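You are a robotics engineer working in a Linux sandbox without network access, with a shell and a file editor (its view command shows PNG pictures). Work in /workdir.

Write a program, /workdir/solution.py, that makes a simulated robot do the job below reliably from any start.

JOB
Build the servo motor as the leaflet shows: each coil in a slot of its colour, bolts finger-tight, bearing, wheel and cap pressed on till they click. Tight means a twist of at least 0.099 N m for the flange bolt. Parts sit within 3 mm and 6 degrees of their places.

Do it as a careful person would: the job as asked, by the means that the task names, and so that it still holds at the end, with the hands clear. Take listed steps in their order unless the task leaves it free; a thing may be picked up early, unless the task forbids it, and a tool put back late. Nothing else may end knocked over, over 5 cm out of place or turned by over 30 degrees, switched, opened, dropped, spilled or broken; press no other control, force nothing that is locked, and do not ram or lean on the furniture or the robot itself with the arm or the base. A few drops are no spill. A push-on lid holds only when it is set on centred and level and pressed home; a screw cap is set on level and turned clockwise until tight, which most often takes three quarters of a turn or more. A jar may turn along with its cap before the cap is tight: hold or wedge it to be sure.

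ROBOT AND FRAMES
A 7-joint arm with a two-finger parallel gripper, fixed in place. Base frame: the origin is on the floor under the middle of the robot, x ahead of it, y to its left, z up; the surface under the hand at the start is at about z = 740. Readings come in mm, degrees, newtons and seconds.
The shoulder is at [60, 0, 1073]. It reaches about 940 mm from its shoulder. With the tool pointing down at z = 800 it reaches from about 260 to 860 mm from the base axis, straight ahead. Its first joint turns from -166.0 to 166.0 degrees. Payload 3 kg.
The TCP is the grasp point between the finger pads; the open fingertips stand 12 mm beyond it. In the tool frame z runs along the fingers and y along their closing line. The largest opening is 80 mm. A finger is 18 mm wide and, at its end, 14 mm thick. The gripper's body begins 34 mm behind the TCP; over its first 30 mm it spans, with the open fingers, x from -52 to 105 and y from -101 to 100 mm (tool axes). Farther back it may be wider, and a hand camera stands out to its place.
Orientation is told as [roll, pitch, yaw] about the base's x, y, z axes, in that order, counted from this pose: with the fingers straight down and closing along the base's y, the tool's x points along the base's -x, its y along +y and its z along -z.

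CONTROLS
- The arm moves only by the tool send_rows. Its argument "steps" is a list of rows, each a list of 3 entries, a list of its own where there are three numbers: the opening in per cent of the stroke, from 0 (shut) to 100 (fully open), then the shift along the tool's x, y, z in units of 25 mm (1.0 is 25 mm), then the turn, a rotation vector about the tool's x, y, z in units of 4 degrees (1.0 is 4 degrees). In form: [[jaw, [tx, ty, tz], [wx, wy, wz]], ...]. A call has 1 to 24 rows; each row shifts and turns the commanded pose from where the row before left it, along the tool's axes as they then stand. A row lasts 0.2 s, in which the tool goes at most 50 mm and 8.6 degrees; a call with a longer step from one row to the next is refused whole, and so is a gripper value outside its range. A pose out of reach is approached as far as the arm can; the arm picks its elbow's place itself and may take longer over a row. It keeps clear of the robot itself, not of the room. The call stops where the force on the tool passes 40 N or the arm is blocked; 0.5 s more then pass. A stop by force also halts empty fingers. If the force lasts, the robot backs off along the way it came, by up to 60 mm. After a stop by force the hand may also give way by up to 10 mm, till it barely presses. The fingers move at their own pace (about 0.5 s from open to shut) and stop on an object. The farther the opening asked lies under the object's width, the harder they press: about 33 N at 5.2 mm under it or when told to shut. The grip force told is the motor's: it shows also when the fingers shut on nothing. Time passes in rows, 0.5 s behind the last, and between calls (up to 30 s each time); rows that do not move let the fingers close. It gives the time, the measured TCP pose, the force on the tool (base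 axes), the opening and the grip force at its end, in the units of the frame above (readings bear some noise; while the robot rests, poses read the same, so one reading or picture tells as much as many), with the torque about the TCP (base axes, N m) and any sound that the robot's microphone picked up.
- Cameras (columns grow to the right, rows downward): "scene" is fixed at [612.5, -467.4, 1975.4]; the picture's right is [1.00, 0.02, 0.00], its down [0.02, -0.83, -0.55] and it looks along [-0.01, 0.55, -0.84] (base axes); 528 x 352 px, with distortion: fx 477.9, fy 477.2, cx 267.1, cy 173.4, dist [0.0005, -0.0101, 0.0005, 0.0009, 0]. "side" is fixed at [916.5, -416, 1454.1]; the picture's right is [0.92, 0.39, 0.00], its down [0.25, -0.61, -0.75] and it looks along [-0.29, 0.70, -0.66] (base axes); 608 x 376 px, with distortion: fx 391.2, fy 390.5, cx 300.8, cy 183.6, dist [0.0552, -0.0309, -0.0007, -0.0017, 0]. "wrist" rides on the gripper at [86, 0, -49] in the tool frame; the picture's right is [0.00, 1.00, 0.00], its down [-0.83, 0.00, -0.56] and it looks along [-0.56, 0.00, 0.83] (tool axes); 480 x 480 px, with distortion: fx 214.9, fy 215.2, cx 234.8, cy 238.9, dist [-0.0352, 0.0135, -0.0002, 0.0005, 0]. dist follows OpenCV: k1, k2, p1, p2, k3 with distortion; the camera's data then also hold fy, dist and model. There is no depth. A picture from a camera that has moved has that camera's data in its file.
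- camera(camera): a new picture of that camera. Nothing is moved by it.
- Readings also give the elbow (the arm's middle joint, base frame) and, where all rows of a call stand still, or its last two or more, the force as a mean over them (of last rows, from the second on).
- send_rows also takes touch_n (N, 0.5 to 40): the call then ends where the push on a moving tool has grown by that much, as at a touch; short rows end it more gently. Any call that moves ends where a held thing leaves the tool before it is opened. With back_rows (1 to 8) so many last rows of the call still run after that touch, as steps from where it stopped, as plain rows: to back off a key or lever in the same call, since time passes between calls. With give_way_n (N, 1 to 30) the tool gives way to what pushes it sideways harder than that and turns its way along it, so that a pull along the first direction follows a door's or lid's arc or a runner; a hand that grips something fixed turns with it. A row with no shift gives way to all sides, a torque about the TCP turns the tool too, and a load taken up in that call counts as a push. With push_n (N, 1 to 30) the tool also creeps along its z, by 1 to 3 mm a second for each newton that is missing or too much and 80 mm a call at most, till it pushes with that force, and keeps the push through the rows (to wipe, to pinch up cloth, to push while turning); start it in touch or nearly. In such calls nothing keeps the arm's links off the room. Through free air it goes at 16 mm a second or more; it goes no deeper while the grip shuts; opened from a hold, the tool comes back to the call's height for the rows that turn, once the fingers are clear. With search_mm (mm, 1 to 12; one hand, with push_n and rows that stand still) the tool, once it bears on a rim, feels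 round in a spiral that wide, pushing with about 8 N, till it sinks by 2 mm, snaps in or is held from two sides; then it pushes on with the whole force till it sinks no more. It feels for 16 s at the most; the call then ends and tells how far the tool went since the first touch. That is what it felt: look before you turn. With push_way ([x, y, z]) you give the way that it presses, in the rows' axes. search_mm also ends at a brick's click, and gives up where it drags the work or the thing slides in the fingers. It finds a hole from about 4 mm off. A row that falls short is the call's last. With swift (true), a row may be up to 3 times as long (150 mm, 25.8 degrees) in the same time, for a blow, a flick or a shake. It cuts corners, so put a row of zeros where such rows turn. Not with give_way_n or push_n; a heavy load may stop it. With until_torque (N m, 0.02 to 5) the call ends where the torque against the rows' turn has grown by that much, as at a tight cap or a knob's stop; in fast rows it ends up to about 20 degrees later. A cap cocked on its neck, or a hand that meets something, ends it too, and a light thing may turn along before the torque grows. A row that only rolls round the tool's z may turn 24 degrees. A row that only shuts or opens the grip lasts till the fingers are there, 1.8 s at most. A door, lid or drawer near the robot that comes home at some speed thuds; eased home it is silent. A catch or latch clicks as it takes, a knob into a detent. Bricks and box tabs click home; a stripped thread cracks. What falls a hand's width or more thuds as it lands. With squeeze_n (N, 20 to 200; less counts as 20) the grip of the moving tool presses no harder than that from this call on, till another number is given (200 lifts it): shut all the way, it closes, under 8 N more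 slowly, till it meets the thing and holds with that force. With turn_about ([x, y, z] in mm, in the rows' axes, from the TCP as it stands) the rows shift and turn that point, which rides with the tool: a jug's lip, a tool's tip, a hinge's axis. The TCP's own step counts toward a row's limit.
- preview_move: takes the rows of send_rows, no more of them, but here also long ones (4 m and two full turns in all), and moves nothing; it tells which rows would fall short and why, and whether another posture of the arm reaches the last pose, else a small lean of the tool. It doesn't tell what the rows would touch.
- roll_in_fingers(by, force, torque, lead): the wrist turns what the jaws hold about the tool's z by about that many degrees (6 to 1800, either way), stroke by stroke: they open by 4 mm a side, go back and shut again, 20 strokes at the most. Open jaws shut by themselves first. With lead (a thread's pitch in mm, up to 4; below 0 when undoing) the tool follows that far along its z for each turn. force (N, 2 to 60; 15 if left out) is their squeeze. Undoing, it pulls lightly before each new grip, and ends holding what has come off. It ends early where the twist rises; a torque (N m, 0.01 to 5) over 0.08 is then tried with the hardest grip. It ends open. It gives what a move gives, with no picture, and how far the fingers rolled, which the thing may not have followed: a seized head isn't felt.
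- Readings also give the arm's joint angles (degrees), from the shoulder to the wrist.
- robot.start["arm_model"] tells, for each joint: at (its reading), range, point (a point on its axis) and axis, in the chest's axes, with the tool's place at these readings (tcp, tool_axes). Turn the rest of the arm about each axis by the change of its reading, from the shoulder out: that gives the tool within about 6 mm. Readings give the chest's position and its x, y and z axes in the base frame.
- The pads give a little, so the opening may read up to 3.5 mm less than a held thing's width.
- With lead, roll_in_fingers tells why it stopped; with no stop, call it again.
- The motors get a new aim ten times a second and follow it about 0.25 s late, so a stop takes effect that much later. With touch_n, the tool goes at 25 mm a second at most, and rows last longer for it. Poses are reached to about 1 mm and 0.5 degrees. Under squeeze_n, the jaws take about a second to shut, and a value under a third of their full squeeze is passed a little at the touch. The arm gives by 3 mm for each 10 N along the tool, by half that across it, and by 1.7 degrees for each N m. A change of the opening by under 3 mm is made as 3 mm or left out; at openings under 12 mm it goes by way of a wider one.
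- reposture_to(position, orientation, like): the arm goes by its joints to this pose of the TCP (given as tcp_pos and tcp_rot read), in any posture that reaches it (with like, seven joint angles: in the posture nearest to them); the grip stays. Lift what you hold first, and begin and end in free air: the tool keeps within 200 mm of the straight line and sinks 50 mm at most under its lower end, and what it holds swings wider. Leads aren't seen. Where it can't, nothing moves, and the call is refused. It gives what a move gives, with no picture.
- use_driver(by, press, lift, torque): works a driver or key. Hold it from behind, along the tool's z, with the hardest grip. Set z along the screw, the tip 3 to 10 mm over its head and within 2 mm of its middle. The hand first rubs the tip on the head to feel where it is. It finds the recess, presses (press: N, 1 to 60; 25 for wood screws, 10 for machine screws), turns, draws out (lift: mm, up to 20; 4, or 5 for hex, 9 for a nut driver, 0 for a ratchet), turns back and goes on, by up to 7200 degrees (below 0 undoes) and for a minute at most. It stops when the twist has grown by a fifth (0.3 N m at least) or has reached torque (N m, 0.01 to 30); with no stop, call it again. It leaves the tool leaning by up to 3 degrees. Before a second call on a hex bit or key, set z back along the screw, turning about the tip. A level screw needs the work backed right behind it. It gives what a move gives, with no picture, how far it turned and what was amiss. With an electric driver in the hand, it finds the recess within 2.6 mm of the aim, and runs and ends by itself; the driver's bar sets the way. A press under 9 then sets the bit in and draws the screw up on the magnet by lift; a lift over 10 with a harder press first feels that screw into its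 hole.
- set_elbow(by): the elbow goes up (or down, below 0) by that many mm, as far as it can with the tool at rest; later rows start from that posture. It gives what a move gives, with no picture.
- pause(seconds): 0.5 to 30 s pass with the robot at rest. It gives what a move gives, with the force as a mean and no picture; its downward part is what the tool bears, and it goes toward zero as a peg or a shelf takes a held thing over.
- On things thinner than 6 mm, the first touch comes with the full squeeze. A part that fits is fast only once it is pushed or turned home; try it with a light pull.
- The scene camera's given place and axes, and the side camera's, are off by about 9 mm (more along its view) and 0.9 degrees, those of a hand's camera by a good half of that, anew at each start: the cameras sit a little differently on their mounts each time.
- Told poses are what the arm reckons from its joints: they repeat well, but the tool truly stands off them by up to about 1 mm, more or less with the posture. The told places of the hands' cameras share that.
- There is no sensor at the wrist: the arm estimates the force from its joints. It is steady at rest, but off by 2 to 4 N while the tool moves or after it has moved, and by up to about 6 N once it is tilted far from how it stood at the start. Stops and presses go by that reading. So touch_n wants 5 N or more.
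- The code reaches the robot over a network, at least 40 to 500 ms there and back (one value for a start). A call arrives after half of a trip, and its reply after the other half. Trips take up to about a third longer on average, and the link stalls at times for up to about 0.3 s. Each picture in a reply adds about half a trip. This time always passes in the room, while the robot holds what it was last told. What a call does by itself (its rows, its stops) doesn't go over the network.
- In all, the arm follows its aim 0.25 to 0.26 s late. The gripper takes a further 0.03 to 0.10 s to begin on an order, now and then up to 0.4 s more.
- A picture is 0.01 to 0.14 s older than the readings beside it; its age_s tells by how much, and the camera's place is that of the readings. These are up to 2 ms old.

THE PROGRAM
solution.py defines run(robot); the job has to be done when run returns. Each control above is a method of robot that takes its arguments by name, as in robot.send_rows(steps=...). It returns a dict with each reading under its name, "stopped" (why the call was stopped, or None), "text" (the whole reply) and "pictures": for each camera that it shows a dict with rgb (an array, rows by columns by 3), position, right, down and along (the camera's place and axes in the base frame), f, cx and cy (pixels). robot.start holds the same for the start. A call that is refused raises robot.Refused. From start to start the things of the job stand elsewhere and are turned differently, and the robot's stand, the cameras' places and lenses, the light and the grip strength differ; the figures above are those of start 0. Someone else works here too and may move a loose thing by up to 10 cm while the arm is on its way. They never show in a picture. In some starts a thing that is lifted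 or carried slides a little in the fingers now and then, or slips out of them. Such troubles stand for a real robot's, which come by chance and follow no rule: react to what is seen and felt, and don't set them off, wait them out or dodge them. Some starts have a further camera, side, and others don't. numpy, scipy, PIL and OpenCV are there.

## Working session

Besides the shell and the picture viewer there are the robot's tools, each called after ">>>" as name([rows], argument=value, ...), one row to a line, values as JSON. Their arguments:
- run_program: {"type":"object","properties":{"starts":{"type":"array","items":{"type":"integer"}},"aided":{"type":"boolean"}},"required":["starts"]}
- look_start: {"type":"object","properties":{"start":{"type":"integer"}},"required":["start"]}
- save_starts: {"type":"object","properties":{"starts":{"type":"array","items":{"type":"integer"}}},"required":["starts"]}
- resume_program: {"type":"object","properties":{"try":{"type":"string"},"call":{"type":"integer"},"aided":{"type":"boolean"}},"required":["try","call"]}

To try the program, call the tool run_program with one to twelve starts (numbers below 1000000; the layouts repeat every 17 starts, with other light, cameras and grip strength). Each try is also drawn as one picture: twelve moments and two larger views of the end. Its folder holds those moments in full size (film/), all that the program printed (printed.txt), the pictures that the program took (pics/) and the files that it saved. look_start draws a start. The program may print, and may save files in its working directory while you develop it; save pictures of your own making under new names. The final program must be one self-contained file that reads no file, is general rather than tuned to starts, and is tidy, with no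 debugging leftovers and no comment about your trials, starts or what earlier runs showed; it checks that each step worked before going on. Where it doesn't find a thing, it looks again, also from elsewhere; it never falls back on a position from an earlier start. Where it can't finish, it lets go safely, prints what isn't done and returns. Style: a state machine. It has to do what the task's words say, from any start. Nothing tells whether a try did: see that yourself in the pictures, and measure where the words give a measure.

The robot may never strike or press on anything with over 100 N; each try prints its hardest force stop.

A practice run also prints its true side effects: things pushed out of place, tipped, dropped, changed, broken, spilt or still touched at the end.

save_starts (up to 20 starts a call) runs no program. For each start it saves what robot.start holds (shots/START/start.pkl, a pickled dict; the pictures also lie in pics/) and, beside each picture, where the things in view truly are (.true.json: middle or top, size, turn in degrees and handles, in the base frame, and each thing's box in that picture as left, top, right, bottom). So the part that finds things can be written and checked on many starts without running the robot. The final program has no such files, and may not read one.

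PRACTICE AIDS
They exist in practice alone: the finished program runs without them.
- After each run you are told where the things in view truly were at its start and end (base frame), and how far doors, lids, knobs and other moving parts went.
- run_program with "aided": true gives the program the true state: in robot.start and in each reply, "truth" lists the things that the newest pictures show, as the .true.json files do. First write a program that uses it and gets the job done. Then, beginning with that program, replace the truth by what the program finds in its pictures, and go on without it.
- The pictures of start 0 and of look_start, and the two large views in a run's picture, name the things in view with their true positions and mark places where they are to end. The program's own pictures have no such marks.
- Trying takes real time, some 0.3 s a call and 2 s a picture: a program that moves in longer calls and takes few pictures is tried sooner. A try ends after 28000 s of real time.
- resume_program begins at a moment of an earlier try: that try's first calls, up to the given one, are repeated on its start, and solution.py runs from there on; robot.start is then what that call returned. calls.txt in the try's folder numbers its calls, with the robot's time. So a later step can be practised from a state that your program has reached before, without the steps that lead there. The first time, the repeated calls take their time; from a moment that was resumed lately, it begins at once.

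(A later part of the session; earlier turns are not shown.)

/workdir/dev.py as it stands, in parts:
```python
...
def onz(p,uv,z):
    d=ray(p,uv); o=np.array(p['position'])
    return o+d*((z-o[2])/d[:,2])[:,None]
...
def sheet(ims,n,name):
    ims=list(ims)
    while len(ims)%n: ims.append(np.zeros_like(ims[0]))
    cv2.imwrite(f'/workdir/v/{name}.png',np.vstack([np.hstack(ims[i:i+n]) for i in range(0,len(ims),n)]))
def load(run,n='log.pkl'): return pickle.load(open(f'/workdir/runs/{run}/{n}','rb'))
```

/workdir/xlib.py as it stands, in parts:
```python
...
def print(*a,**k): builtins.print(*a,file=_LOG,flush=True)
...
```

```bash
cd /workdir && ls && cat xlib.py
```

```text
ba.py
ba2.py
dev.py
e1.py
e2.py
e3.py
e4.py
e5.py
e6.py
e7.py
lg.sh
log.txt
meas.py
pics
runs
shots
solution.py
st0.py
start0
v
xlib.py
import numpy as np, cv2, pickle, time
from scipy.spatial.transform import Rotation as Rot
R0=np.diag([-1.,1.,-1.])
def rpy(r): return Rot.from_euler('xyz',r,degrees=True).as_matrix()@R0
def torpy(R): return Rot.from_matrix(R@R0).as_euler('xyz',degrees=True)
def down(yaw): return rpy([0,0,yaw])
CAMP=np.array([86.,0,-49.]); CAMR=np.array([[0,1,0],[-0.8269,0,-0.5623],[-0.5623,0,0.8269]]).T
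class Arm:
    def __init__(s,robot):
        s.r=robot; s.take(robot.start); s.jaw=min(100,s.d['grip_width']/.8) if s.d['grasp_force']<10 else 0; s.log=[]; s.sync()
    def sync(s): s.cp=s.p.copy();s.cR=s.R.copy()
    def take(s,d):
        s.d=d; s.p=np.array(d['tcp_pos'],float); s.R=rpy(d['tcp_rot']); return d
    def rows(s,p,R,step=45,ang=8,n=None,p0=None,Rs=None):
        p0=s.cp; Rs=s.cR
        dp=np.array(p,float)-p0; w=Rot.from_matrix(Rs.T@R).as_rotvec()
        if n is None: n=int(max(1,np.ceil(np.linalg.norm(dp)/step),np.ceil(np.degrees(np.linalg.norm(w))/ang)))
        out=[];Rc=Rs
        for i in range(n):
            out.append([float(s.jaw),(Rc.T@dp/n/25).tolist(),(np.degrees(w)/n/4).tolist()])
            Rc=Rc@Rot.from_rotvec(w/n).as_matrix()
        return out
    def go(s,p,R=None,step=45,ang=8,**k):
        R=s.cR if R is None else R
        rows=s.rows(p,R,step,ang)
        while rows:
            t=time.time()
            d=s.take(s.r.send_rows(steps=rows[:24],**k)); rows=rows[24:]
            print('go',np.round(p,1),'->',d['tcp_pos'],d['tcp_rot'],'err',np.round(np.degrees(Rot.from_matrix(s.R.T@R).as_rotvec()),2),'F',d['contact_force'],'w',d['grip_width'],d['stopped'],'t',d['time'],list(d.get('pictures',{})),round(time.time()-t,2))
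            if d['stopped']: break
        s.cp=np.array(p,float);s.cR=R
        if d['stopped'] or np.linalg.norm(s.cp-s.p)>4: s.sync()
        return d
    def grip(s,w,n=1,**k):
        s.jaw=w/80*100
        d=s.take(s.r.send_rows(steps=[[float(s.jaw),[0,0,0],[0,0,0]]]*n,**k))
        print('grip',w,'->',d['grip_width'],d['grasp_force'],d['tcp_pos'],d['contact_force'],d['stopped'],d['time'])
        return d
    def pic(s,tag='',cam='wrist'):
        t=time.time()
        d=s.r.camera(camera=cam); p=dict(d['pictures'][cam])
        p['tcp']=s.p.copy();p['R']=s.R.copy();p['tag']=tag;p['truth']=d.get('truth'); p['w']=s.d['grip_width']
        s.log.append(p); print('pic',len(s.log)-1,tag,round(time.time()-t,2), d.get('time'))
        return p
    def campose(s,c,target,right=None,yaw=None):
        a=np.array(target,float)-c;a/=np.linalg.norm(a)
        if right is None: right=np.array([-np.sin(np.radians(yaw)),np.cos(np.radians(yaw)),0])
        r=right-a*(a@right);r/=np.linalg.norm(r);dn=np.cross(a,r)
        R=np.c_[r,dn,a]@CAMR.T
        return np.array(c)-R@CAMP,R
    def save(s,n='log.pkl'):
        pickle.dump(s.log,open(n,'wb'))
def rotm(a,t):
    c,s=np.cos(t),np.sin(t);x,y,z=a
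    return np.array([[c+x*x*(1-c),x*y*(1-c)-z*s,x*z*(1-c)+y*s],[y*x*(1-c)+z*s,c+y*y*(1-c),y*z*(1-c)-x*s],[z*x*(1-c)-y*s,z*y*(1-c)+x*s,c+z*z*(1-c)]])
class Kin:
    def __init__(s,st):
        m=st['arm_model'];s.at=np.radians(m['at']);s.rng=np.radians(m['range']);o=np.array(st['chest position'])
        s.pt=np.array(m['point'])+o;s.ax=np.array(m['axis']);s.ax/=np.linalg.norm(s.ax,axis=1)[:,None]
        s.tcp=np.array(m['tcp'])+o;s.R=np.array(m['tool_axes']).T
    def fk(s,q):
        R=np.eye(3);t=np.zeros(3);P=[];A=[]
        for i in range(7):
            P.append(R@s.pt[i]+t);A.append(R@s.ax[i])
            Q=rotm(s.ax[i],q[i]-s.at[i]);t=t+R@(s.pt[i]-Q@s.pt[i]);R=R@Q
        return R@s.tcp+t,R@s.R,np.array(P),np.array(A)
    def ik(s,p,R,q,it=60):
        q=np.array(q,float)
        for k in range(it):
            pc,Rc,P,A=s.fk(q)
            e=np.r_[(p-pc)/300,Rot.from_matrix(R@Rc.T).as_rotvec()]
            if np.abs(e).max()<1e-3: return q,True
            J=np.vstack([np.cross(A,pc-P).T/300,A.T])
            dq=J.T@np.linalg.solve(J@J.T+1e-3*np.eye(6),e)
            dq*=min(1,.3/np.abs(dq).max())
            q=np.clip(q+dq,s.rng[:,0]+.02,s.rng[:,1]-.02)
        return q,False
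    def ok(s,p,R,q):
        p0,Rs,_,_=s.fk(q);w=Rot.from_matrix(Rs.T@R).as_rotvec()
        for f in np.linspace(0,1,9)[1:]:
            q,g=s.ik(p0+f*(p-p0),Rs@Rot.from_rotvec(f*w).as_matrix(),q)
            if not g: return False
        return True
def look(A,K,t,az,el,dist,tag,roll=0):
    "camera looks at t, heading az, from elevation el"
    a=np.radians(az);e=np.radians(el)
    c=np.array(t,float)+dist*np.array([-np.cos(a)*np.cos(e),-np.sin(a)*np.cos(e),np.sin(e)])
    p,R=A.campose(c,t,yaw=az)
    if not K.ok(p,R,np.radians(A.d['joint angles'])): print('unreachable',tag,az,el); return
    A.go(p,R); A.take(A.r.pause(seconds=.5)); A.pic(tag)
import builtins
_LOG=open('log.txt','w')
def print(*a,**k): builtins.print(*a,file=_LOG,flush=True)
def fine(A,p,R,n=3,tol=.3):
    p=np.array(p,float)
    for i in range(n):
        d=A.go(p,R)
        if d['stopped'] or (np.linalg.norm(A.p-p)<tol and np.degrees(Rot.from_matrix(A.R.T@R).magnitude())<.25): break
    return d
def truth(A,c,name=None):
    T=A.d.get('truth') or []
    T=[t for t in T if name is None or name in t['name']]
    return min(T,key=lambda t:np.linalg.norm(np.array(t['centre'][:len(c)])-c)) if T else None
def txt(d): print('   TEXT',' | '.join(l for l in d['text'].split('\n') if not l.startswith(('chest','elbow','joint','tcp_rot'))))
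def yawfor(yaw,p,sym=360):
    "the equivalent yaw nearest to the middle of the last joint's range"
    mid=np.degrees(np.arctan2(p[1],p[0]-60))+45
    return mid+(yaw-mid+sym/2)%sym-sym/2
def goyaw(A,p,yaw,**k):
    y0=torpy(A.R)[2];mid=np.degrees(np.arctan2(A.p[1],A.p[0]-60))+45;y0=mid+(y0-mid+180)%360-180
    n=int(np.ceil(abs(yaw-y0)/150));p0=A.p.copy()
    for i in range(1,n): A.go(p0+(np.array(p)-p0)*i/n,down(y0+(yaw-y0)*i/n))
    return A.go(p,down(yaw),**k)
```

```bash
cd /workdir && cat dev.py meas.py ba.py ba2.py st0.py e7.py lg.sh
```

```text
import numpy as np, cv2, pickle, json, glob
def K(p): return np.array([[p['f'],0,p['cx']],[0,p.get('fy',p['f']),p['cy']],[0,0,1.]])
def Rc(p): return np.array([p['right'],p['down'],p['along']],float).T
def ray(p,uv):
    n=cv2.undistortPoints(np.array(uv,float).reshape(-1,1,2),K(p),np.array(p['dist'],float)).reshape(-1,2)
    d=np.c_[n,np.ones(len(n))]@Rc(p).T
    return d/np.linalg.norm(d,axis=1)[:,None]
def onz(p,uv,z):
    d=ray(p,uv); o=np.array(p['position'])
    return o+d*((z-o[2])/d[:,2])[:,None]
def tri(obs):
    A=np.zeros((3,3));b=np.zeros(3)
    for p,uv in obs:
        d=ray(p,[uv])[0];M=np.eye(3)-np.outer(d,d);A+=M;b+=M@np.array(p['position'])
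    return np.linalg.solve(A,b)
def start(s): return pickle.load(open(f'/workdir/shots/{s}/start.pkl','rb'))
def proj(p,X):
    X=np.array(X,float).reshape(-1,3);c=(X-p['position'])@Rc(p)
    return cv2.projectPoints(c,np.zeros(3),np.zeros(3),K(p),np.array(p['dist'],float))[0].reshape(-1,2)
def crop(p,X,rad,size=400,flip=True):
    u=proj(p,X)[0];d=np.linalg.norm(np.array(X)-p['position']);r=215*rad/d;s=size/2/r
    M=np.array([[s,0,size/2-s*u[0]],[0,s,size/2-s*u[1]]])
    im=cv2.warpAffine(np.ascontiguousarray(p['rgb'][:,:,::-1]),M,(size,size),flags=cv2.INTER_CUBIC)
    return np.ascontiguousarray(im[::-1,::-1]) if flip else im
def sheet(ims,n,name):
    ims=list(ims)
    while len(ims)%n: ims.append(np.zeros_like(ims[0]))
    cv2.imwrite(f'/workdir/v/{name}.png',np.vstack([np.hstack(ims[i:i+n]) for i in range(0,len(ims),n)]))
def load(run,n='log.pkl'): return pickle.load(open(f'/workdir/runs/{run}/{n}','rb'))
from dev import *
from scipy.optimize import minimize
from ba import handmask
HM=handmask()
def fproj(p,X):
    c=(X-p['position'])@Rc(p);x=c[...,0]/c[...,2];y=c[...,1]/c[...,2];k=p['dist'];r=x*x+y*y;s=1+k[0]*r+k[1]*r*r
    return np.stack([p['f']*(x*s+2*k[2]*x*y+k[3]*(r+2*x*x))+p['cx'],p['fy']*(y*s+k[2]*(r+2*y*y)+2*k[3]*x*y)+p['cy']],-1)
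def samp(im,uv):
    sh=uv.shape[:-1];u=uv.reshape(-1,2).astype(np.float32);n=len(u);pad=(-n)%1000
    u=np.r_[u,np.zeros((pad,2),np.float32)].reshape(-1,1000,2)
    o=cv2.remap(im,u,None,cv2.INTER_LINEAR);return o.reshape((-1,)+im.shape[2:])[:n].reshape(sh+im.shape[2:])
def grads(p):
    if 'g' not in p:
        f=np.sqrt(p['rgb'].astype(np.float32))
        p['g']=(cv2.Scharr(f,-1,1,0)*(HM>0)[...,None]/32,cv2.Scharr(f,-1,0,1)*(HM>0)[...,None]/32)
    return p['g']
def circ(L,c,r,z,n=48):
    r,z=np.broadcast_arrays(np.array(r,float),np.array(z,float));a=np.arange(n)*2*np.pi/n;tot=0
    for p in L:
        X=np.stack([c[0]+r[...,None]*np.cos(a),c[1]+r[...,None]*np.sin(a),z[...,None]+0*a],-1)
        u=fproj(p,X);t=np.roll(u,1,-2)-np.roll(u,-1,-2);t/=np.linalg.norm(t,axis=-1,keepdims=True)+1e-9
        gx,gy=grads(p);g=samp(gx,u)*t[...,1:]-samp(gy,u)*t[...,:1]
        tot=tot+np.sqrt(np.linalg.norm(g,axis=-1)).mean(-1)
    return tot/len(L)
def fitc(L,c,r,z):
    x=np.array([*c[:2],r,z],float)
    o=minimize(lambda x:-circ(L,x[:2],x[2],x[3],96),x,method='Nelder-Mead',options=dict(initial_simplex=np.vstack([x,x+np.eye(4)*1.]),xatol=.02,fatol=1e-4))
    return o.x.round(2),round(-o.fun,2)
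def hough(L,c,rmax,z0,z1,st=.25):
    r,z=np.meshgrid(np.arange(1,rmax,st),np.arange(z1,z0,-st));H=circ(L,c,r,z)
    from scipy.ndimage import maximum_filter,gaussian_filter
    G=gaussian_filter(H,1);pk=np.argwhere((G==maximum_filter(G,9)));pk=sorted(pk,key=lambda k:-G[tuple(k)])[:14]
    print([(float(r[tuple(k)]),float(z[tuple(k)]),round(float(G[tuple(k)]),2)) for k in pk])
    return H
def near(L,X,d):
    o=[]
    for p in L:
        v=np.array(X)-p['position'];u=fproj(p,np.array(X,float))
        if np.linalg.norm(v)<d and v@p['along']>0 and 30<u[0]<450 and 30<u[1]<420 and HM[int(u[1]),int(u[0])]: o.append(p)
    return o
def ortho(L,c,z,half,st,yaw=0,f=np.median):
    a,b=np.meshgrid(np.arange(-half,half,st),np.arange(half,-half,-st));y=np.radians(yaw)
    X=np.stack([c[0]+a*np.cos(y)-b*np.sin(y),c[1]+a*np.sin(y)+b*np.cos(y),z+0*a],-1)
    return f([cv2.remap(p['rgb'],fproj(p,X).astype(np.float32),None,cv2.INTER_CUBIC) for p in L],0).astype(np.uint8)[:,:,::-1].copy()
def uncrop(p,X,rad,size,px):
    u=proj(p,X)[0];d=np.linalg.norm(np.array(X)-p['position']);s=size/2/(215*rad/d)
    return u+((size-1-np.array(px,float))-size/2)/s
def grid(im,half,st,g=10):
    n=im.shape[0]
    for k in np.arange(-(half//g)*g,half,g):
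        u=int(round((k+half)/st));v=int(round((half-k)/st))
        cv2.line(im,(u,0),(u,8 if k else 20),(0,0,255),1);cv2.line(im,(0,v),(8 if k else 20,v),(0,0,255),1)
        for j in np.arange(-(half//g)*g,half,g): cv2.circle(im,(u,int(round((half-j)/st))),1,(0,0,255) if k and j else (0,255,255),-1)
    return im
def plane(p,o,ex,ey,half,st):
    a,b=np.meshgrid(np.arange(-half,half,st),np.arange(half,-half,-st));X=np.array(o)+a[...,None]*ex+b[...,None]*ey
    return grid(cv2.remap(p['rgb'],fproj(p,X).astype(np.float32),None,cv2.INTER_CUBIC)[:,:,::-1].copy(),half,st)
from dev import *
import sys
from scipy.spatial.transform import Rotation as Rot
from scipy.optimize import least_squares
from xlib import CAMR
def handmask():
    m=np.full((480,480),255,np.uint8)
    m[445:]=0
    cv2.fillPoly(m,[np.array([[0,370],[100,300],[165,300],[165,380],[100,450],[0,450]]),np.array([[480,370],[380,300],[315,300],[315,380],[380,450],[480,450]])],0)
    return m
def feats(p):
    g=cv2.cvtColor(p['rgb'],cv2.COLOR_RGB2GRAY)
    k,d=cv2.SIFT_create(contrastThreshold=0.01,enable_precise_upscale=True).detectAndCompute(g,handmask())
    uv=np.array([x.pt for x in k])
    n=cv2.undistortPoints(uv.reshape(-1,1,2),K(p),np.array(p['dist'])).reshape(-1,2)
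    return np.c_[n,np.ones(len(n))],d
def pairs(L):
    F=[feats(p) for p in L];out=[]
    bf=cv2.BFMatcher()
    for i in range(len(L)):
        for j in range(i):
            if np.linalg.norm(L[i]['position']-L[j]['position'])>350: continue
            m=[a for a,b in bf.knnMatch(F[i][1],F[j][1],k=2) if a.distance<.7*b.distance]
            if len(m)<8: continue
            a=F[i][0][[x.queryIdx for x in m]];b=F[j][0][[x.trainIdx for x in m]]
            out.append(np.c_[np.full(len(a),i),np.full(len(a),j),a,b])
    return np.vstack(out)
def epi(Rs,Ps,M):
    i=M[:,0].astype(int);j=M[:,1].astype(int)
    a=np.einsum('nij,nj->ni',Rs[i],M[:,2:5]);b=np.einsum('nij,nj->ni',Rs[j],M[:,5:8]);t=Ps[j]-Ps[i]
    na=np.einsum('nji,nj->ni',Rs[i],np.cross(t,b))[:,:2];nb=np.einsum('nji,nj->ni',Rs[j],np.cross(t,a))[:,:2]
    return 215*np.einsum('ni,ni->n',np.cross(t,b),a)/np.sqrt((na**2).sum(1)+(nb**2).sum(1))
if __name__=='__main__':
  for run in sys.argv[1:]:
    L=pickle.load(open(f'runs/{run}/log.pkl','rb'));M=pairs(L);print(run,len(M))
    pickle.dump(M,open(f'runs/{run}/M.pkl','wb'))
    for mode in ('told','tcp','mix'):
        if mode=='told': Rs=np.array([Rc(p) for p in L]);Ps=np.array([p['position'] for p in L])
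        elif mode=='mix': Rs=np.array([Rc(p) for p in L]);Ps=np.array([p['tcp']+p['R']@[86,0,-48] for p in L])
        else: Rs=np.array([p['R']@CAMR for p in L]);Ps=np.array([p['tcp']+p['R']@[86,0,-48] for p in L])
        f=lambda x,M:epi(Rs@Rot.from_rotvec(np.radians(x[:3])).as_matrix(),Ps+Rs@(CAMR.T@x[3:6]),M)
        x=np.zeros(6)
        for th,sc in((15,2),(3,.5),(1.5,.3)):
            Mi=M[abs(f(x,M))<th];x=least_squares(f,x,args=(Mi,),loss='soft_l1',f_scale=sc).x
        print(mode,x.round(2),len(Mi),np.median(abs(f(x,Mi))).round(3))
    print(np.array([p['R'].T@(p['position']-p['tcp']) for p in L]).mean(0),np.array([p['R'].T@(p['position']-p['tcp']) for p in L]).std(0))
from ba import *
import scipy.sparse as sp
def solve(L,M,verbose=True):
    n=len(L)
    Rs=np.array([Rc(p) for p in L]);Ps=np.array([p['position'] for p in L])
    def poses(x):
        d=x[6:].reshape(n,6)
        R=Rot.from_rotvec(np.radians(d[:,:3])).as_matrix()@Rs@Rot.from_rotvec(np.radians(x[:3])).as_matrix()
        return R,Ps+Rs@(CAMR.T@x[3:6])+d[:,3:]
    w=np.tile([1/.08]*3+[1/.6]*3,n)
    f0=lambda x,M:epi(*poses(np.r_[x,np.zeros(6*n)]),M)
    x=np.zeros(6)
    for th,sc in((15,2),(3,.5)):
        Mi=M[abs(f0(x,M))<th];x=least_squares(f0,x,args=(Mi,),loss='soft_l1',f_scale=sc).x
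    x=np.r_[x,np.zeros(6*n)]
    for it in range(8):
        r=epi(*poses(x),M);Mi=M[abs(r)<(2 if it<3 else 1)];r=epi(*poses(x),Mi)
        J=np.array([(epi(*poses(x+1e-3*e),Mi)-r)/1e-3 for e in np.eye(len(x))]).T
        W=1/(.2**2+r**2)
        H=J.T@(J*W[:,None])+np.diag(np.r_[np.full(6,1e-3),w**2]);g=J.T@(W*r)+np.r_[np.zeros(6),w**2*x[6:]]
        x=x-np.linalg.solve(H,g)
    if verbose: print(x[:6].round(2),np.median(abs(r)).round(3),len(r),x[6:].reshape(n,6).std(0).round(3))
    return x,poses(x)
if __name__=='__main__':
  for run in sys.argv[1:]:
    L=load(run)
    try: M=load(run,'M.pkl')
    except Exception: M=pairs(L)
    x,(R,P)=solve(L,M)
    d=x[6:].reshape(-1,6)
    o=np.array([p['position']-p['tcp']-p['R']@[86,0,-48] for p in L])
    print('corr',[np.corrcoef(o[:19,k],d[:19,3+k])[0,1].round(2) for k in range(3)])
    if run.endswith('34'): print(np.c_[d,o][:19].round(2))
    for p,r,t in zip(L,R,P):
        p['told']=(p['position'],Rc(p));p['position']=t;p['right'],p['down'],p['along']=r.T
    pickle.dump(L,open(f'runs/{run}/ba.pkl','wb'))
ST= {'arm_model': {'at': [58.07, -2.51, 0.04, 124.59, 0.01, 57.89, 58.12], 'range': [[-164.0, 164.0], [-99.0, 99.0], [-164.0, 164.0], [6.0, 174.0], [-164.0, 164.0], [-33.0, 179.0], [-209.0, 119.0]], 'point': [[60.0, 0.0, 0.0], [60.0, 0.0, 0.0], [52.7, -11.7, 315.7], [96.2, 58.3, 319.3], [291.3, 371.7, 185.2], [291.3, 371.7, 185.2], [337.8, 446.5, 78.3]], 'axis': [[0.0, 0.0, 1.0], [-0.8487, 0.5288, 0.0], [-0.0231, -0.0371, 0.999], [-0.8491, 0.5283, 0.0], [0.4476, 0.7194, -0.5312], [-0.849, 0.5283, 0.0001], [0.0002, 0.0004, -1.0]], 'slides': [False, False, False, False, False, False, False], 'tcp': [337.8, 446.5, -21.7], 'tool_axes': [[-1.0, 0.0002, -0.0002], [0.0002, 1.0, 0.0004], [0.0002, 0.0004, -1.0]]}, 'chest position':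 [-0.0, 0.1, 1072.8]}
M=np.array([601.0,318.3,740]);Z=np.array([0,0,1.])
def az(a): return np.array([np.cos(np.radians(a)),np.sin(np.radians(a)),0])
def push(A,f,n=8,**k):
    way=(A.R.T@[0,0,-1.]).tolist()
    d=A.take(A.r.send_rows(steps=[[float(A.jaw),[0,0,0],[0,0,0]]]*n,push_n=f,push_way=way,**k));A.sync();print('push',f,k);txt(d);return d
def tr(A,name,c=M[:2]):
    t=truth(A,c,name);print('   TRUE',t and (t['name'],t['centre'],t['yaw'],t['tilt']))
def repo(A,p,R,like=None):
    k={} if like is None else {'like':like}
    d=A.take(A.r.reposture_to(position=list(map(float,p)),orientation=torpy(R).tolist(),**k));A.cp=np.array(p,float);A.cR=R
    print('repo',np.round(p),d['tcp_pos'],d['joint angles'],d['time'],d['stopped'])
def run(robot):
    A=Arm(robot);K=Kin(ST)
    for c,a,al,sg,lug,head in [([613.5,160],-125.5,45,1,180,10),([450.5,319],90,45,1,-90,30),([178,466.7],136.8,28,-1,90,0)]:
        print('== bolt',c)
        d=az(a);al=np.radians(al);z=-np.cos(al)*Z+np.sin(al)*d;x=sg*(np.cos(al)*d+np.sin(al)*Z);R=np.c_[x,np.cross(z,x),z]
        C=np.array([*c,746.]);G=C-5*d;g=G-d*(12*np.sin(al)-9*np.cos(al));g[2]=741.5+9*np.sin(al)+12*np.cos(al)
        A.grip(28);A.go([A.p[0],A.p[1],980]);repo(A,[g[0],g[1],950],R);A.go(g+Z*30);A.pic('pre');A.go(g,step=6,touch_n=10);txt(A.grip(0));A.go(g+Z*210);A.pic('boltheld');tr(A,'bolt',c)
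        ax=np.cos(np.radians(5))*d-np.sin(np.radians(5))*Z
        tip=R.T@(C+28.5*ax-g);axt=R.T@ax;print('tip',tip,axt)
        y=np.cross(Z,az(head))*sg;B=np.c_[-Z,y,np.cross(-Z,y)];T=np.c_[axt,[0,1,0],np.cross(axt,[0,1,0])];R2=B@T.T
        L=M+65.9*az(lug)
        repo(A,L+Z*190-R2@tip,R2);print(torpy(R2));A.go(L+Z*140-R2@tip);A.pic('boltabove');print(L);tr(A,'bolt',L[:2])
        d=A.go(L+Z*110-R2@tip,step=5,touch_n=6);txt(d);tr(A,'bolt',L[:2])
        if d['stopped']: push(A,8,search_mm=5);tr(A,'bolt',L[:2])
        A.pic('boltin');A.grip(24,2);A.go(A.p-A.R[:,2]*40+Z*40);A.pic('out');tr(A,'bolt',L[:2])
        repo(A,L+Z*220,down(lug if lug!=180 else 0));A.sync()
        t=truth(A,L[:2],'bolt')
        if t is None or np.linalg.norm(t['centre'][:2]-L[:2])>6: continue
        top=t['centre'][2]+28.5
        A.go([L[0],L[1],top+25]);A.pic('screw');A.go([L[0],L[1],top+5],step=10,touch_n=10)
        for i in range(4):
            d=A.take(robot.roll_in_fingers(by=1800,force=15,torque=.13,lead=1.25));A.sync();txt(d);print([k for k in d]);tr(A,'bolt',L[:2])
            if 'twist' in d['text'] or d['stopped']: break
        A.jaw=A.d['grip_width']/.8;A.grip(26);A.go(A.p+Z*40);A.pic('out');tr(A,'bolt',L[:2])
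    print('== wheel')
    g=np.array([591.6,85.1,753.5]);A.jaw=60;A.go([A.p[0],A.p[1],980]);repo(A,g+Z*200,down(20));A.go(g+Z*30);A.go(g,step=15);txt(A.grip(0));A.go(g+Z*180);A.pic('wheelheld')
    A.go(M+Z*180);A.pic('wheelabove');txt(A.go(M+Z*150,step=5,touch_n=6));A.pic('wheelin')
    for f in (8,14,20,28): 
        d=push(A,f);A.pic('wheelin')
        if 'heard' in d['text']:break
    print(robot.preview_move(steps=[[0,[0,0,-1],[0,0,0]]]))
    A.grip(45,2);A.go(A.p+Z*70);A.pic('out')
    print('== cap')
    g=np.array([672,-33.7,768]);A.jaw=95;A.go(g+Z*200);A.go(g+Z*30);A.go(g,step=15);txt(A.grip(0));A.go(g+Z*180);A.pic('capheld')
    A.go(M+Z*195);A.pic('capabove');txt(A.go(M+Z*150,step=5,touch_n=6));A.pic('capin')
    for f in (8,14,20,28): 
        d=push(A,f);A.pic('capin')
        if 'heard' in d['text']:break
    A.grip(70,2);A.go(A.p+Z*70);A.pic('out')
    for a in (0,90): look(A,K,M+[0,0,140],a,35,190,'top')
    A.save()
cut -c1-${2:-420} runs/$1*/log.txt | sed 's/go //; s/err \[[^]]*\]//; s/None t//; s/.size.: .[^]]*.,//; s/ \[\] .*//; s/stopped in row \([0-9]*\): the force on the tool changed by as much as was asked.*/TOUCH/; s/| moment: [^|]*//; s/| grasp_force: [^|]*//; s/contact_force/F/;s/tcp_pos//;s/grip_width/w/' | grep -v ^pic
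```

```bash
cd /workdir && cat > /tmp/a.py <<'E'
import sys; sys.path.insert(0,'/workdir')
from dev import *
L=load('008_start0')
print([(i,p['tag']) for i,p in enumerate(L)])
ims=[np.ascontiguousarray(p['rgb'][::-1,::-1,::-1]) for p in L if p['tag'] in('wheelheld','wheelabove','capheld','top','pre')]
sheet(ims[:9],3,'a')
E
python3 /tmp/a.py; sh lg.sh 008 200 | sed -n '/== cap/,$p' | head -20
```

```text
[(0, 'pre'), (1, 'boltheld'), (2, 'boltabove'), (3, 'boltin'), (4, 'out'), (5, 'pre'), (6, 'boltheld'), (7, 'boltabove'), (8, 'boltin'), (9, 'out'), (10, 'pre'), (11, 'boltheld'), (12, 'boltabove'), (13, 'boltin'), (14, 'out'), (15, 'wheelheld'), (16, 'wheelabove'), (17, 'wheelin'), (18, 'wheelin'), (19, 'wheelin'), (20, 'wheelin'), (21, 'out'), (22, 'capheld'), (23, 'capabove'), (24, 'capin'), (25, 'capin'), (26, 'capin'), (27, 'capin'), (28, 'capin'), (29, 'out'), (30, 'top'), (31, 'top')]
== cap
[672.  -33.7 968. ] -> [672.2, -33.8, 968.1] [0.3, 0.2, 20.1]  F [-1.1, 2.1, -1.5] w 75.7  187.7
[672.  -33.7 798. ] -> [672.3, -34.3, 798.4] [0.2, 0.2, 20.0]  F [0.2, 0.4, -2.2] w 75.7  189.1
[672.  -33.7 768. ] -> [672.5, -34.3, 768.7] [0.2, 0.1, 20.0]  F [0.9, -0.8, -1.4] w 75.7  190.1
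grip 0 -> 0.0 26.0 [672.2, -34.3, 768.7] [0.7, -0.8, -1.3] None 191.3
   TEXT time: 191.3 | : [672.2, -34.3, 768.7] | F: [0.7, -0.8, -1.3] | mean force: [0.85, -0.76, -1.4] | w: 0.0 | stops so
[672.  -33.7 948. ] -> [672.0, -33.4, 948.2] [0.2, 0.0, 20.0]  F [1.0, -0.5, -1.8] w 0.0  192.8
[601.  318.3 935. ] -> [600.9, 318.2, 934.4] [0.0, 0.1, 19.9]  F [0.1, -1.4, 0.0] w 0.0  195.2
[601.  318.3 890. ] -> [601.1, 318.5, 909.1] [0.2, 0.1, 20.0]  F [0.3, -0.1, 0.8] w 0.0 TOUCH
   TEXT time: 197.4 | : [601.1, 318.5, 909.1] | F: [0.3, -0.1, 0.8] | w: 0.0 | stops so far: 4, the hardest at 40 N | sto
push 8 {}
   TEXT time: 199.7 | : [601.3, 318.6, 909.1] | F: [-2.0, -0.6, 9.2] | mean force: [-1.29, -0.38, 7.45] | w: 0.0 | stops
push 14 {}
   TEXT time: 202.1 | : [601.1, 318.6, 909.1] | F: [-1.7, -1.4, 13.5] | mean force: [-1.77, -1.07, 13.03] | w: 0.0 | stops
push 20 {}
   TEXT time: 204.4 | : [601.6, 318.8, 909.2] | F: [-3.0, -1.3, 20.3] | mean force: [-2.98, -1.37, 19.75] | w: 0.0 | stops 
push 28 {}
   TEXT time: 206.8 | : [601.8, 319.2, 909.3] | F: [-4.9, -2.1, 26.8] | mean force: [-5.01, -2.08, 27.21] | w: 0.0 | stops 
grip 70 -> 69.8 0.0 [602.8, 318.8, 909.3] [-0.6, -0.9, -2.0] None 209.5
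[602.8 318.8 979.3] -> [601.7, 318.5, 966.6] [0.1, -0.1, 19.9]  F [-0.1, -0.1, -1.0] w 69.8  210.5
```

View /workdir/v/a.png

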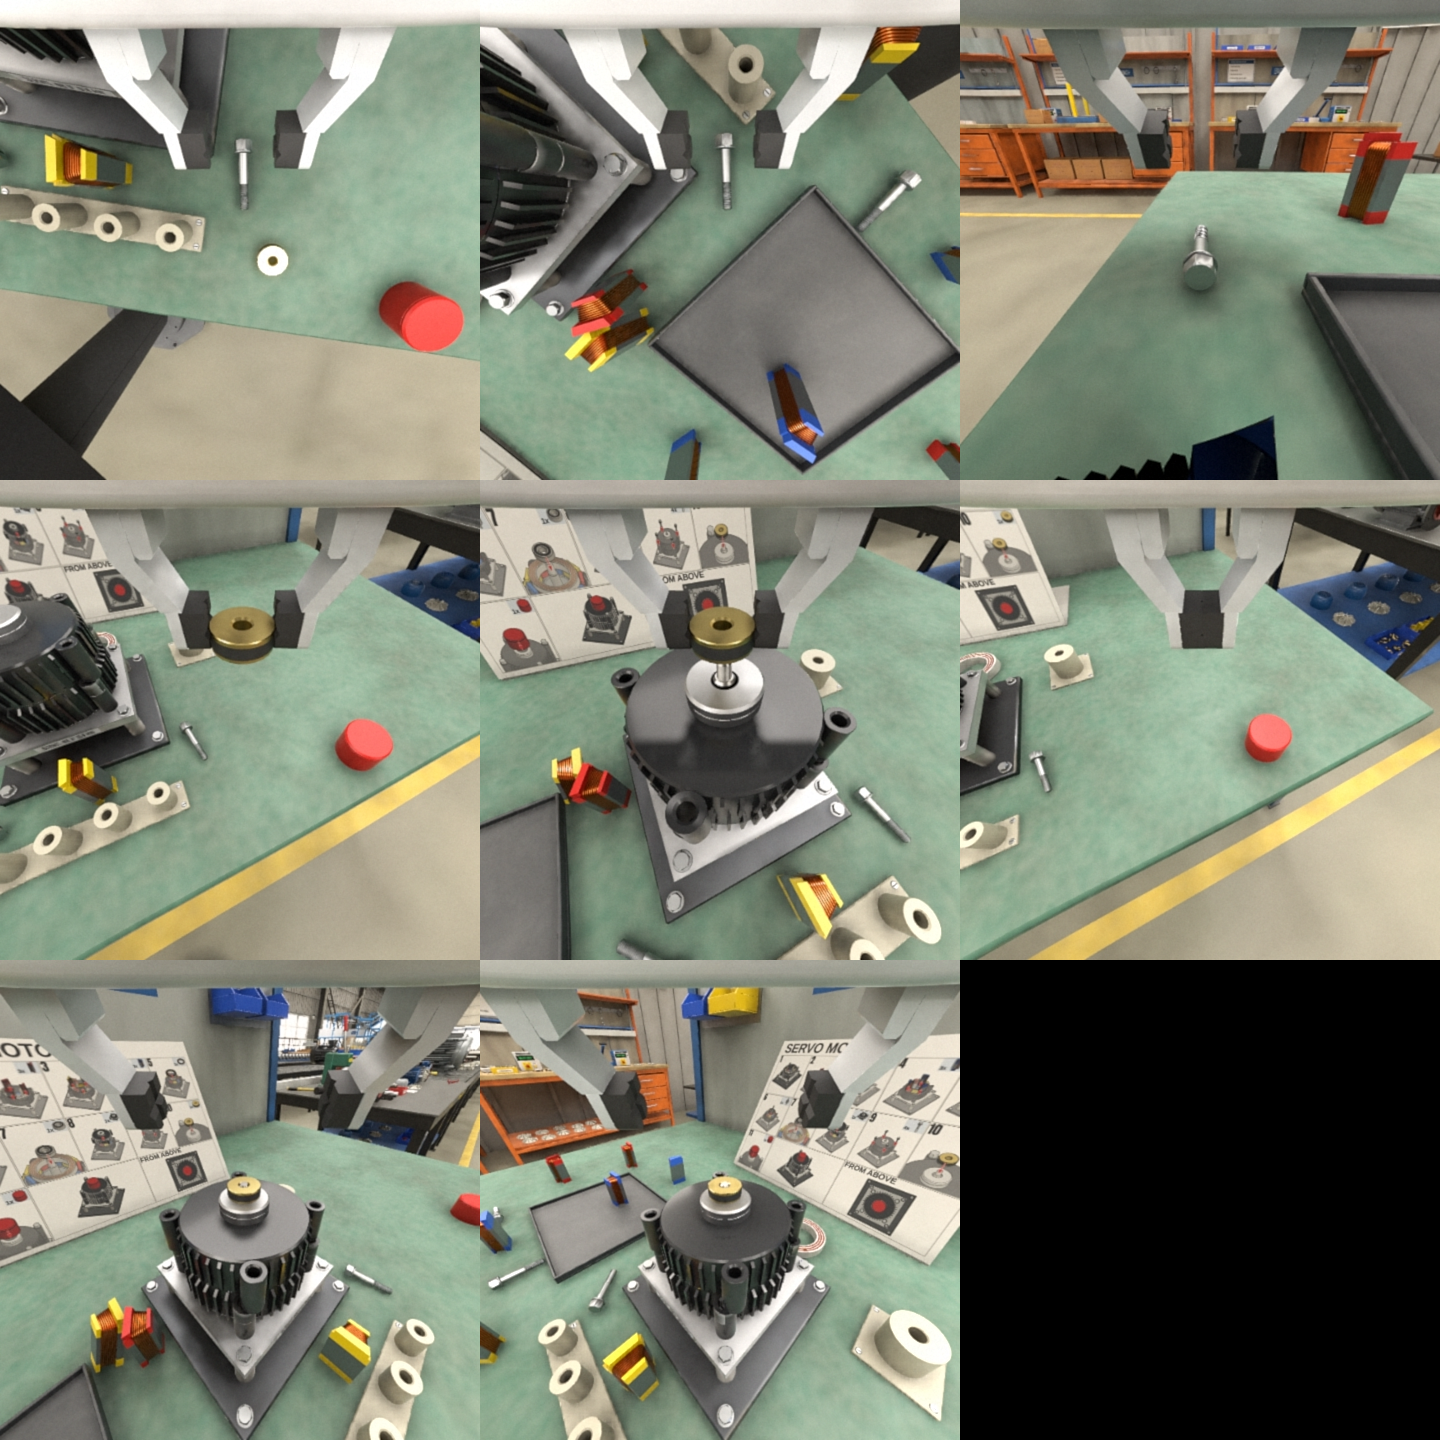

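View /workdir/start0/pics/000_scene.png

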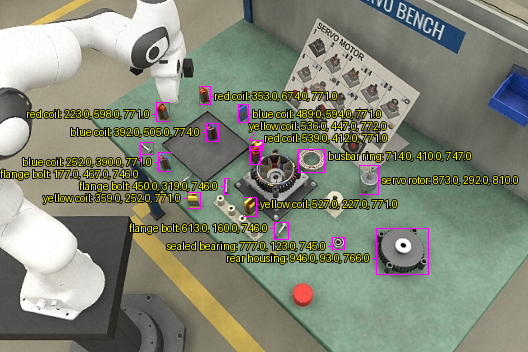

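```bash
cd /workdir && cat > /tmp/a.py <<'E'
import sys; sys.path.insert(0,'/workdir')
from dev import *
L=load('008_start0')
for i,p in enumerate(L):
    im=p['rgb'].astype(int);m=((im[...,0]>150)&(im[...,1]<90)&(im[...,2]<90)).astype(np.uint8)
    n,lab,st,c=cv2.connectedComponentsWithStats(m)
    if n<2: continue
    k=1+np.argmax(st[1:,4])
    if st[k,4]>800: print(i,p['tag'],st[k,4],onz(p,[c[k]],760).round(0),p['tcp'])
E
python3 /tmp/a.py; cat runs/008_start0/calls.txt | tail -40 | cut -c1-150 | head -12; ls runs/008_start0
```

```text
10 pre 916 [[ 118. 1299.  760.]] [180.7 465.  801.5]
127 173.5 s camera
128 175.4 s send_rows
129 175.5 s camera
130 177.8 s send_rows
131 177.8 s camera
132 180.1 s send_rows
133 180.2 s camera
134 182.5 s send_rows
135 182.6 s camera
136 182.7 s preview_move
137 184.3 s send_rows
138 185.3 s send_rows
calls.txt
film
film.png
log.pkl
log.txt
pics
printed.txt
solution.py
```

```bash
cd /workdir && cat > /tmp/a.py <<'E'
import sys; sys.path.insert(0,'/workdir')
from dev import *
L=load('008_start0')
for i,p in enumerate(L):
    im=p['rgb'].astype(int);m=((im[...,0]>150)&(im[...,1]<.45*im[...,0])&(im[...,2]<.45*im[...,0])).astype(np.uint8)
    n,lab,st,c=cv2.connectedComponentsWithStats(m)
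    if n<2: continue
    k=1+np.argmax(st[1:,4])
    if st[k,4]>500: print(i,p['tag'],st[k,4],onz(p,[c[k]],760).round(0),p['tcp'])
E
python3 /tmp/a.py
```

```text
0 pre 2761 [[678. -47. 760.]] [617.2 165.2 842.4]
1 boltheld 983 [[676. -41. 760.]] [617.2 166.5 965.5]
10 pre 780 [[ 133. 1235.  760.]] [180.7 465.  801.5]
```

```bash
cd /workdir && cat > /tmp/a.py <<'E'
import sys; sys.path.insert(0,'/workdir')
from dev import *
L=load('008_start0')
print(onz(L[15],[(116,214)],760),onz(L[22],[(171,221)],760))
E
python3 /tmp/a.py; cat runs/008_start0/printed.txt | tail -30 | cut -c1-300
```

```text
[[669.12203015 -35.8322298  760.        ]] [[743.95403683 -93.40070326 760.        ]]
```

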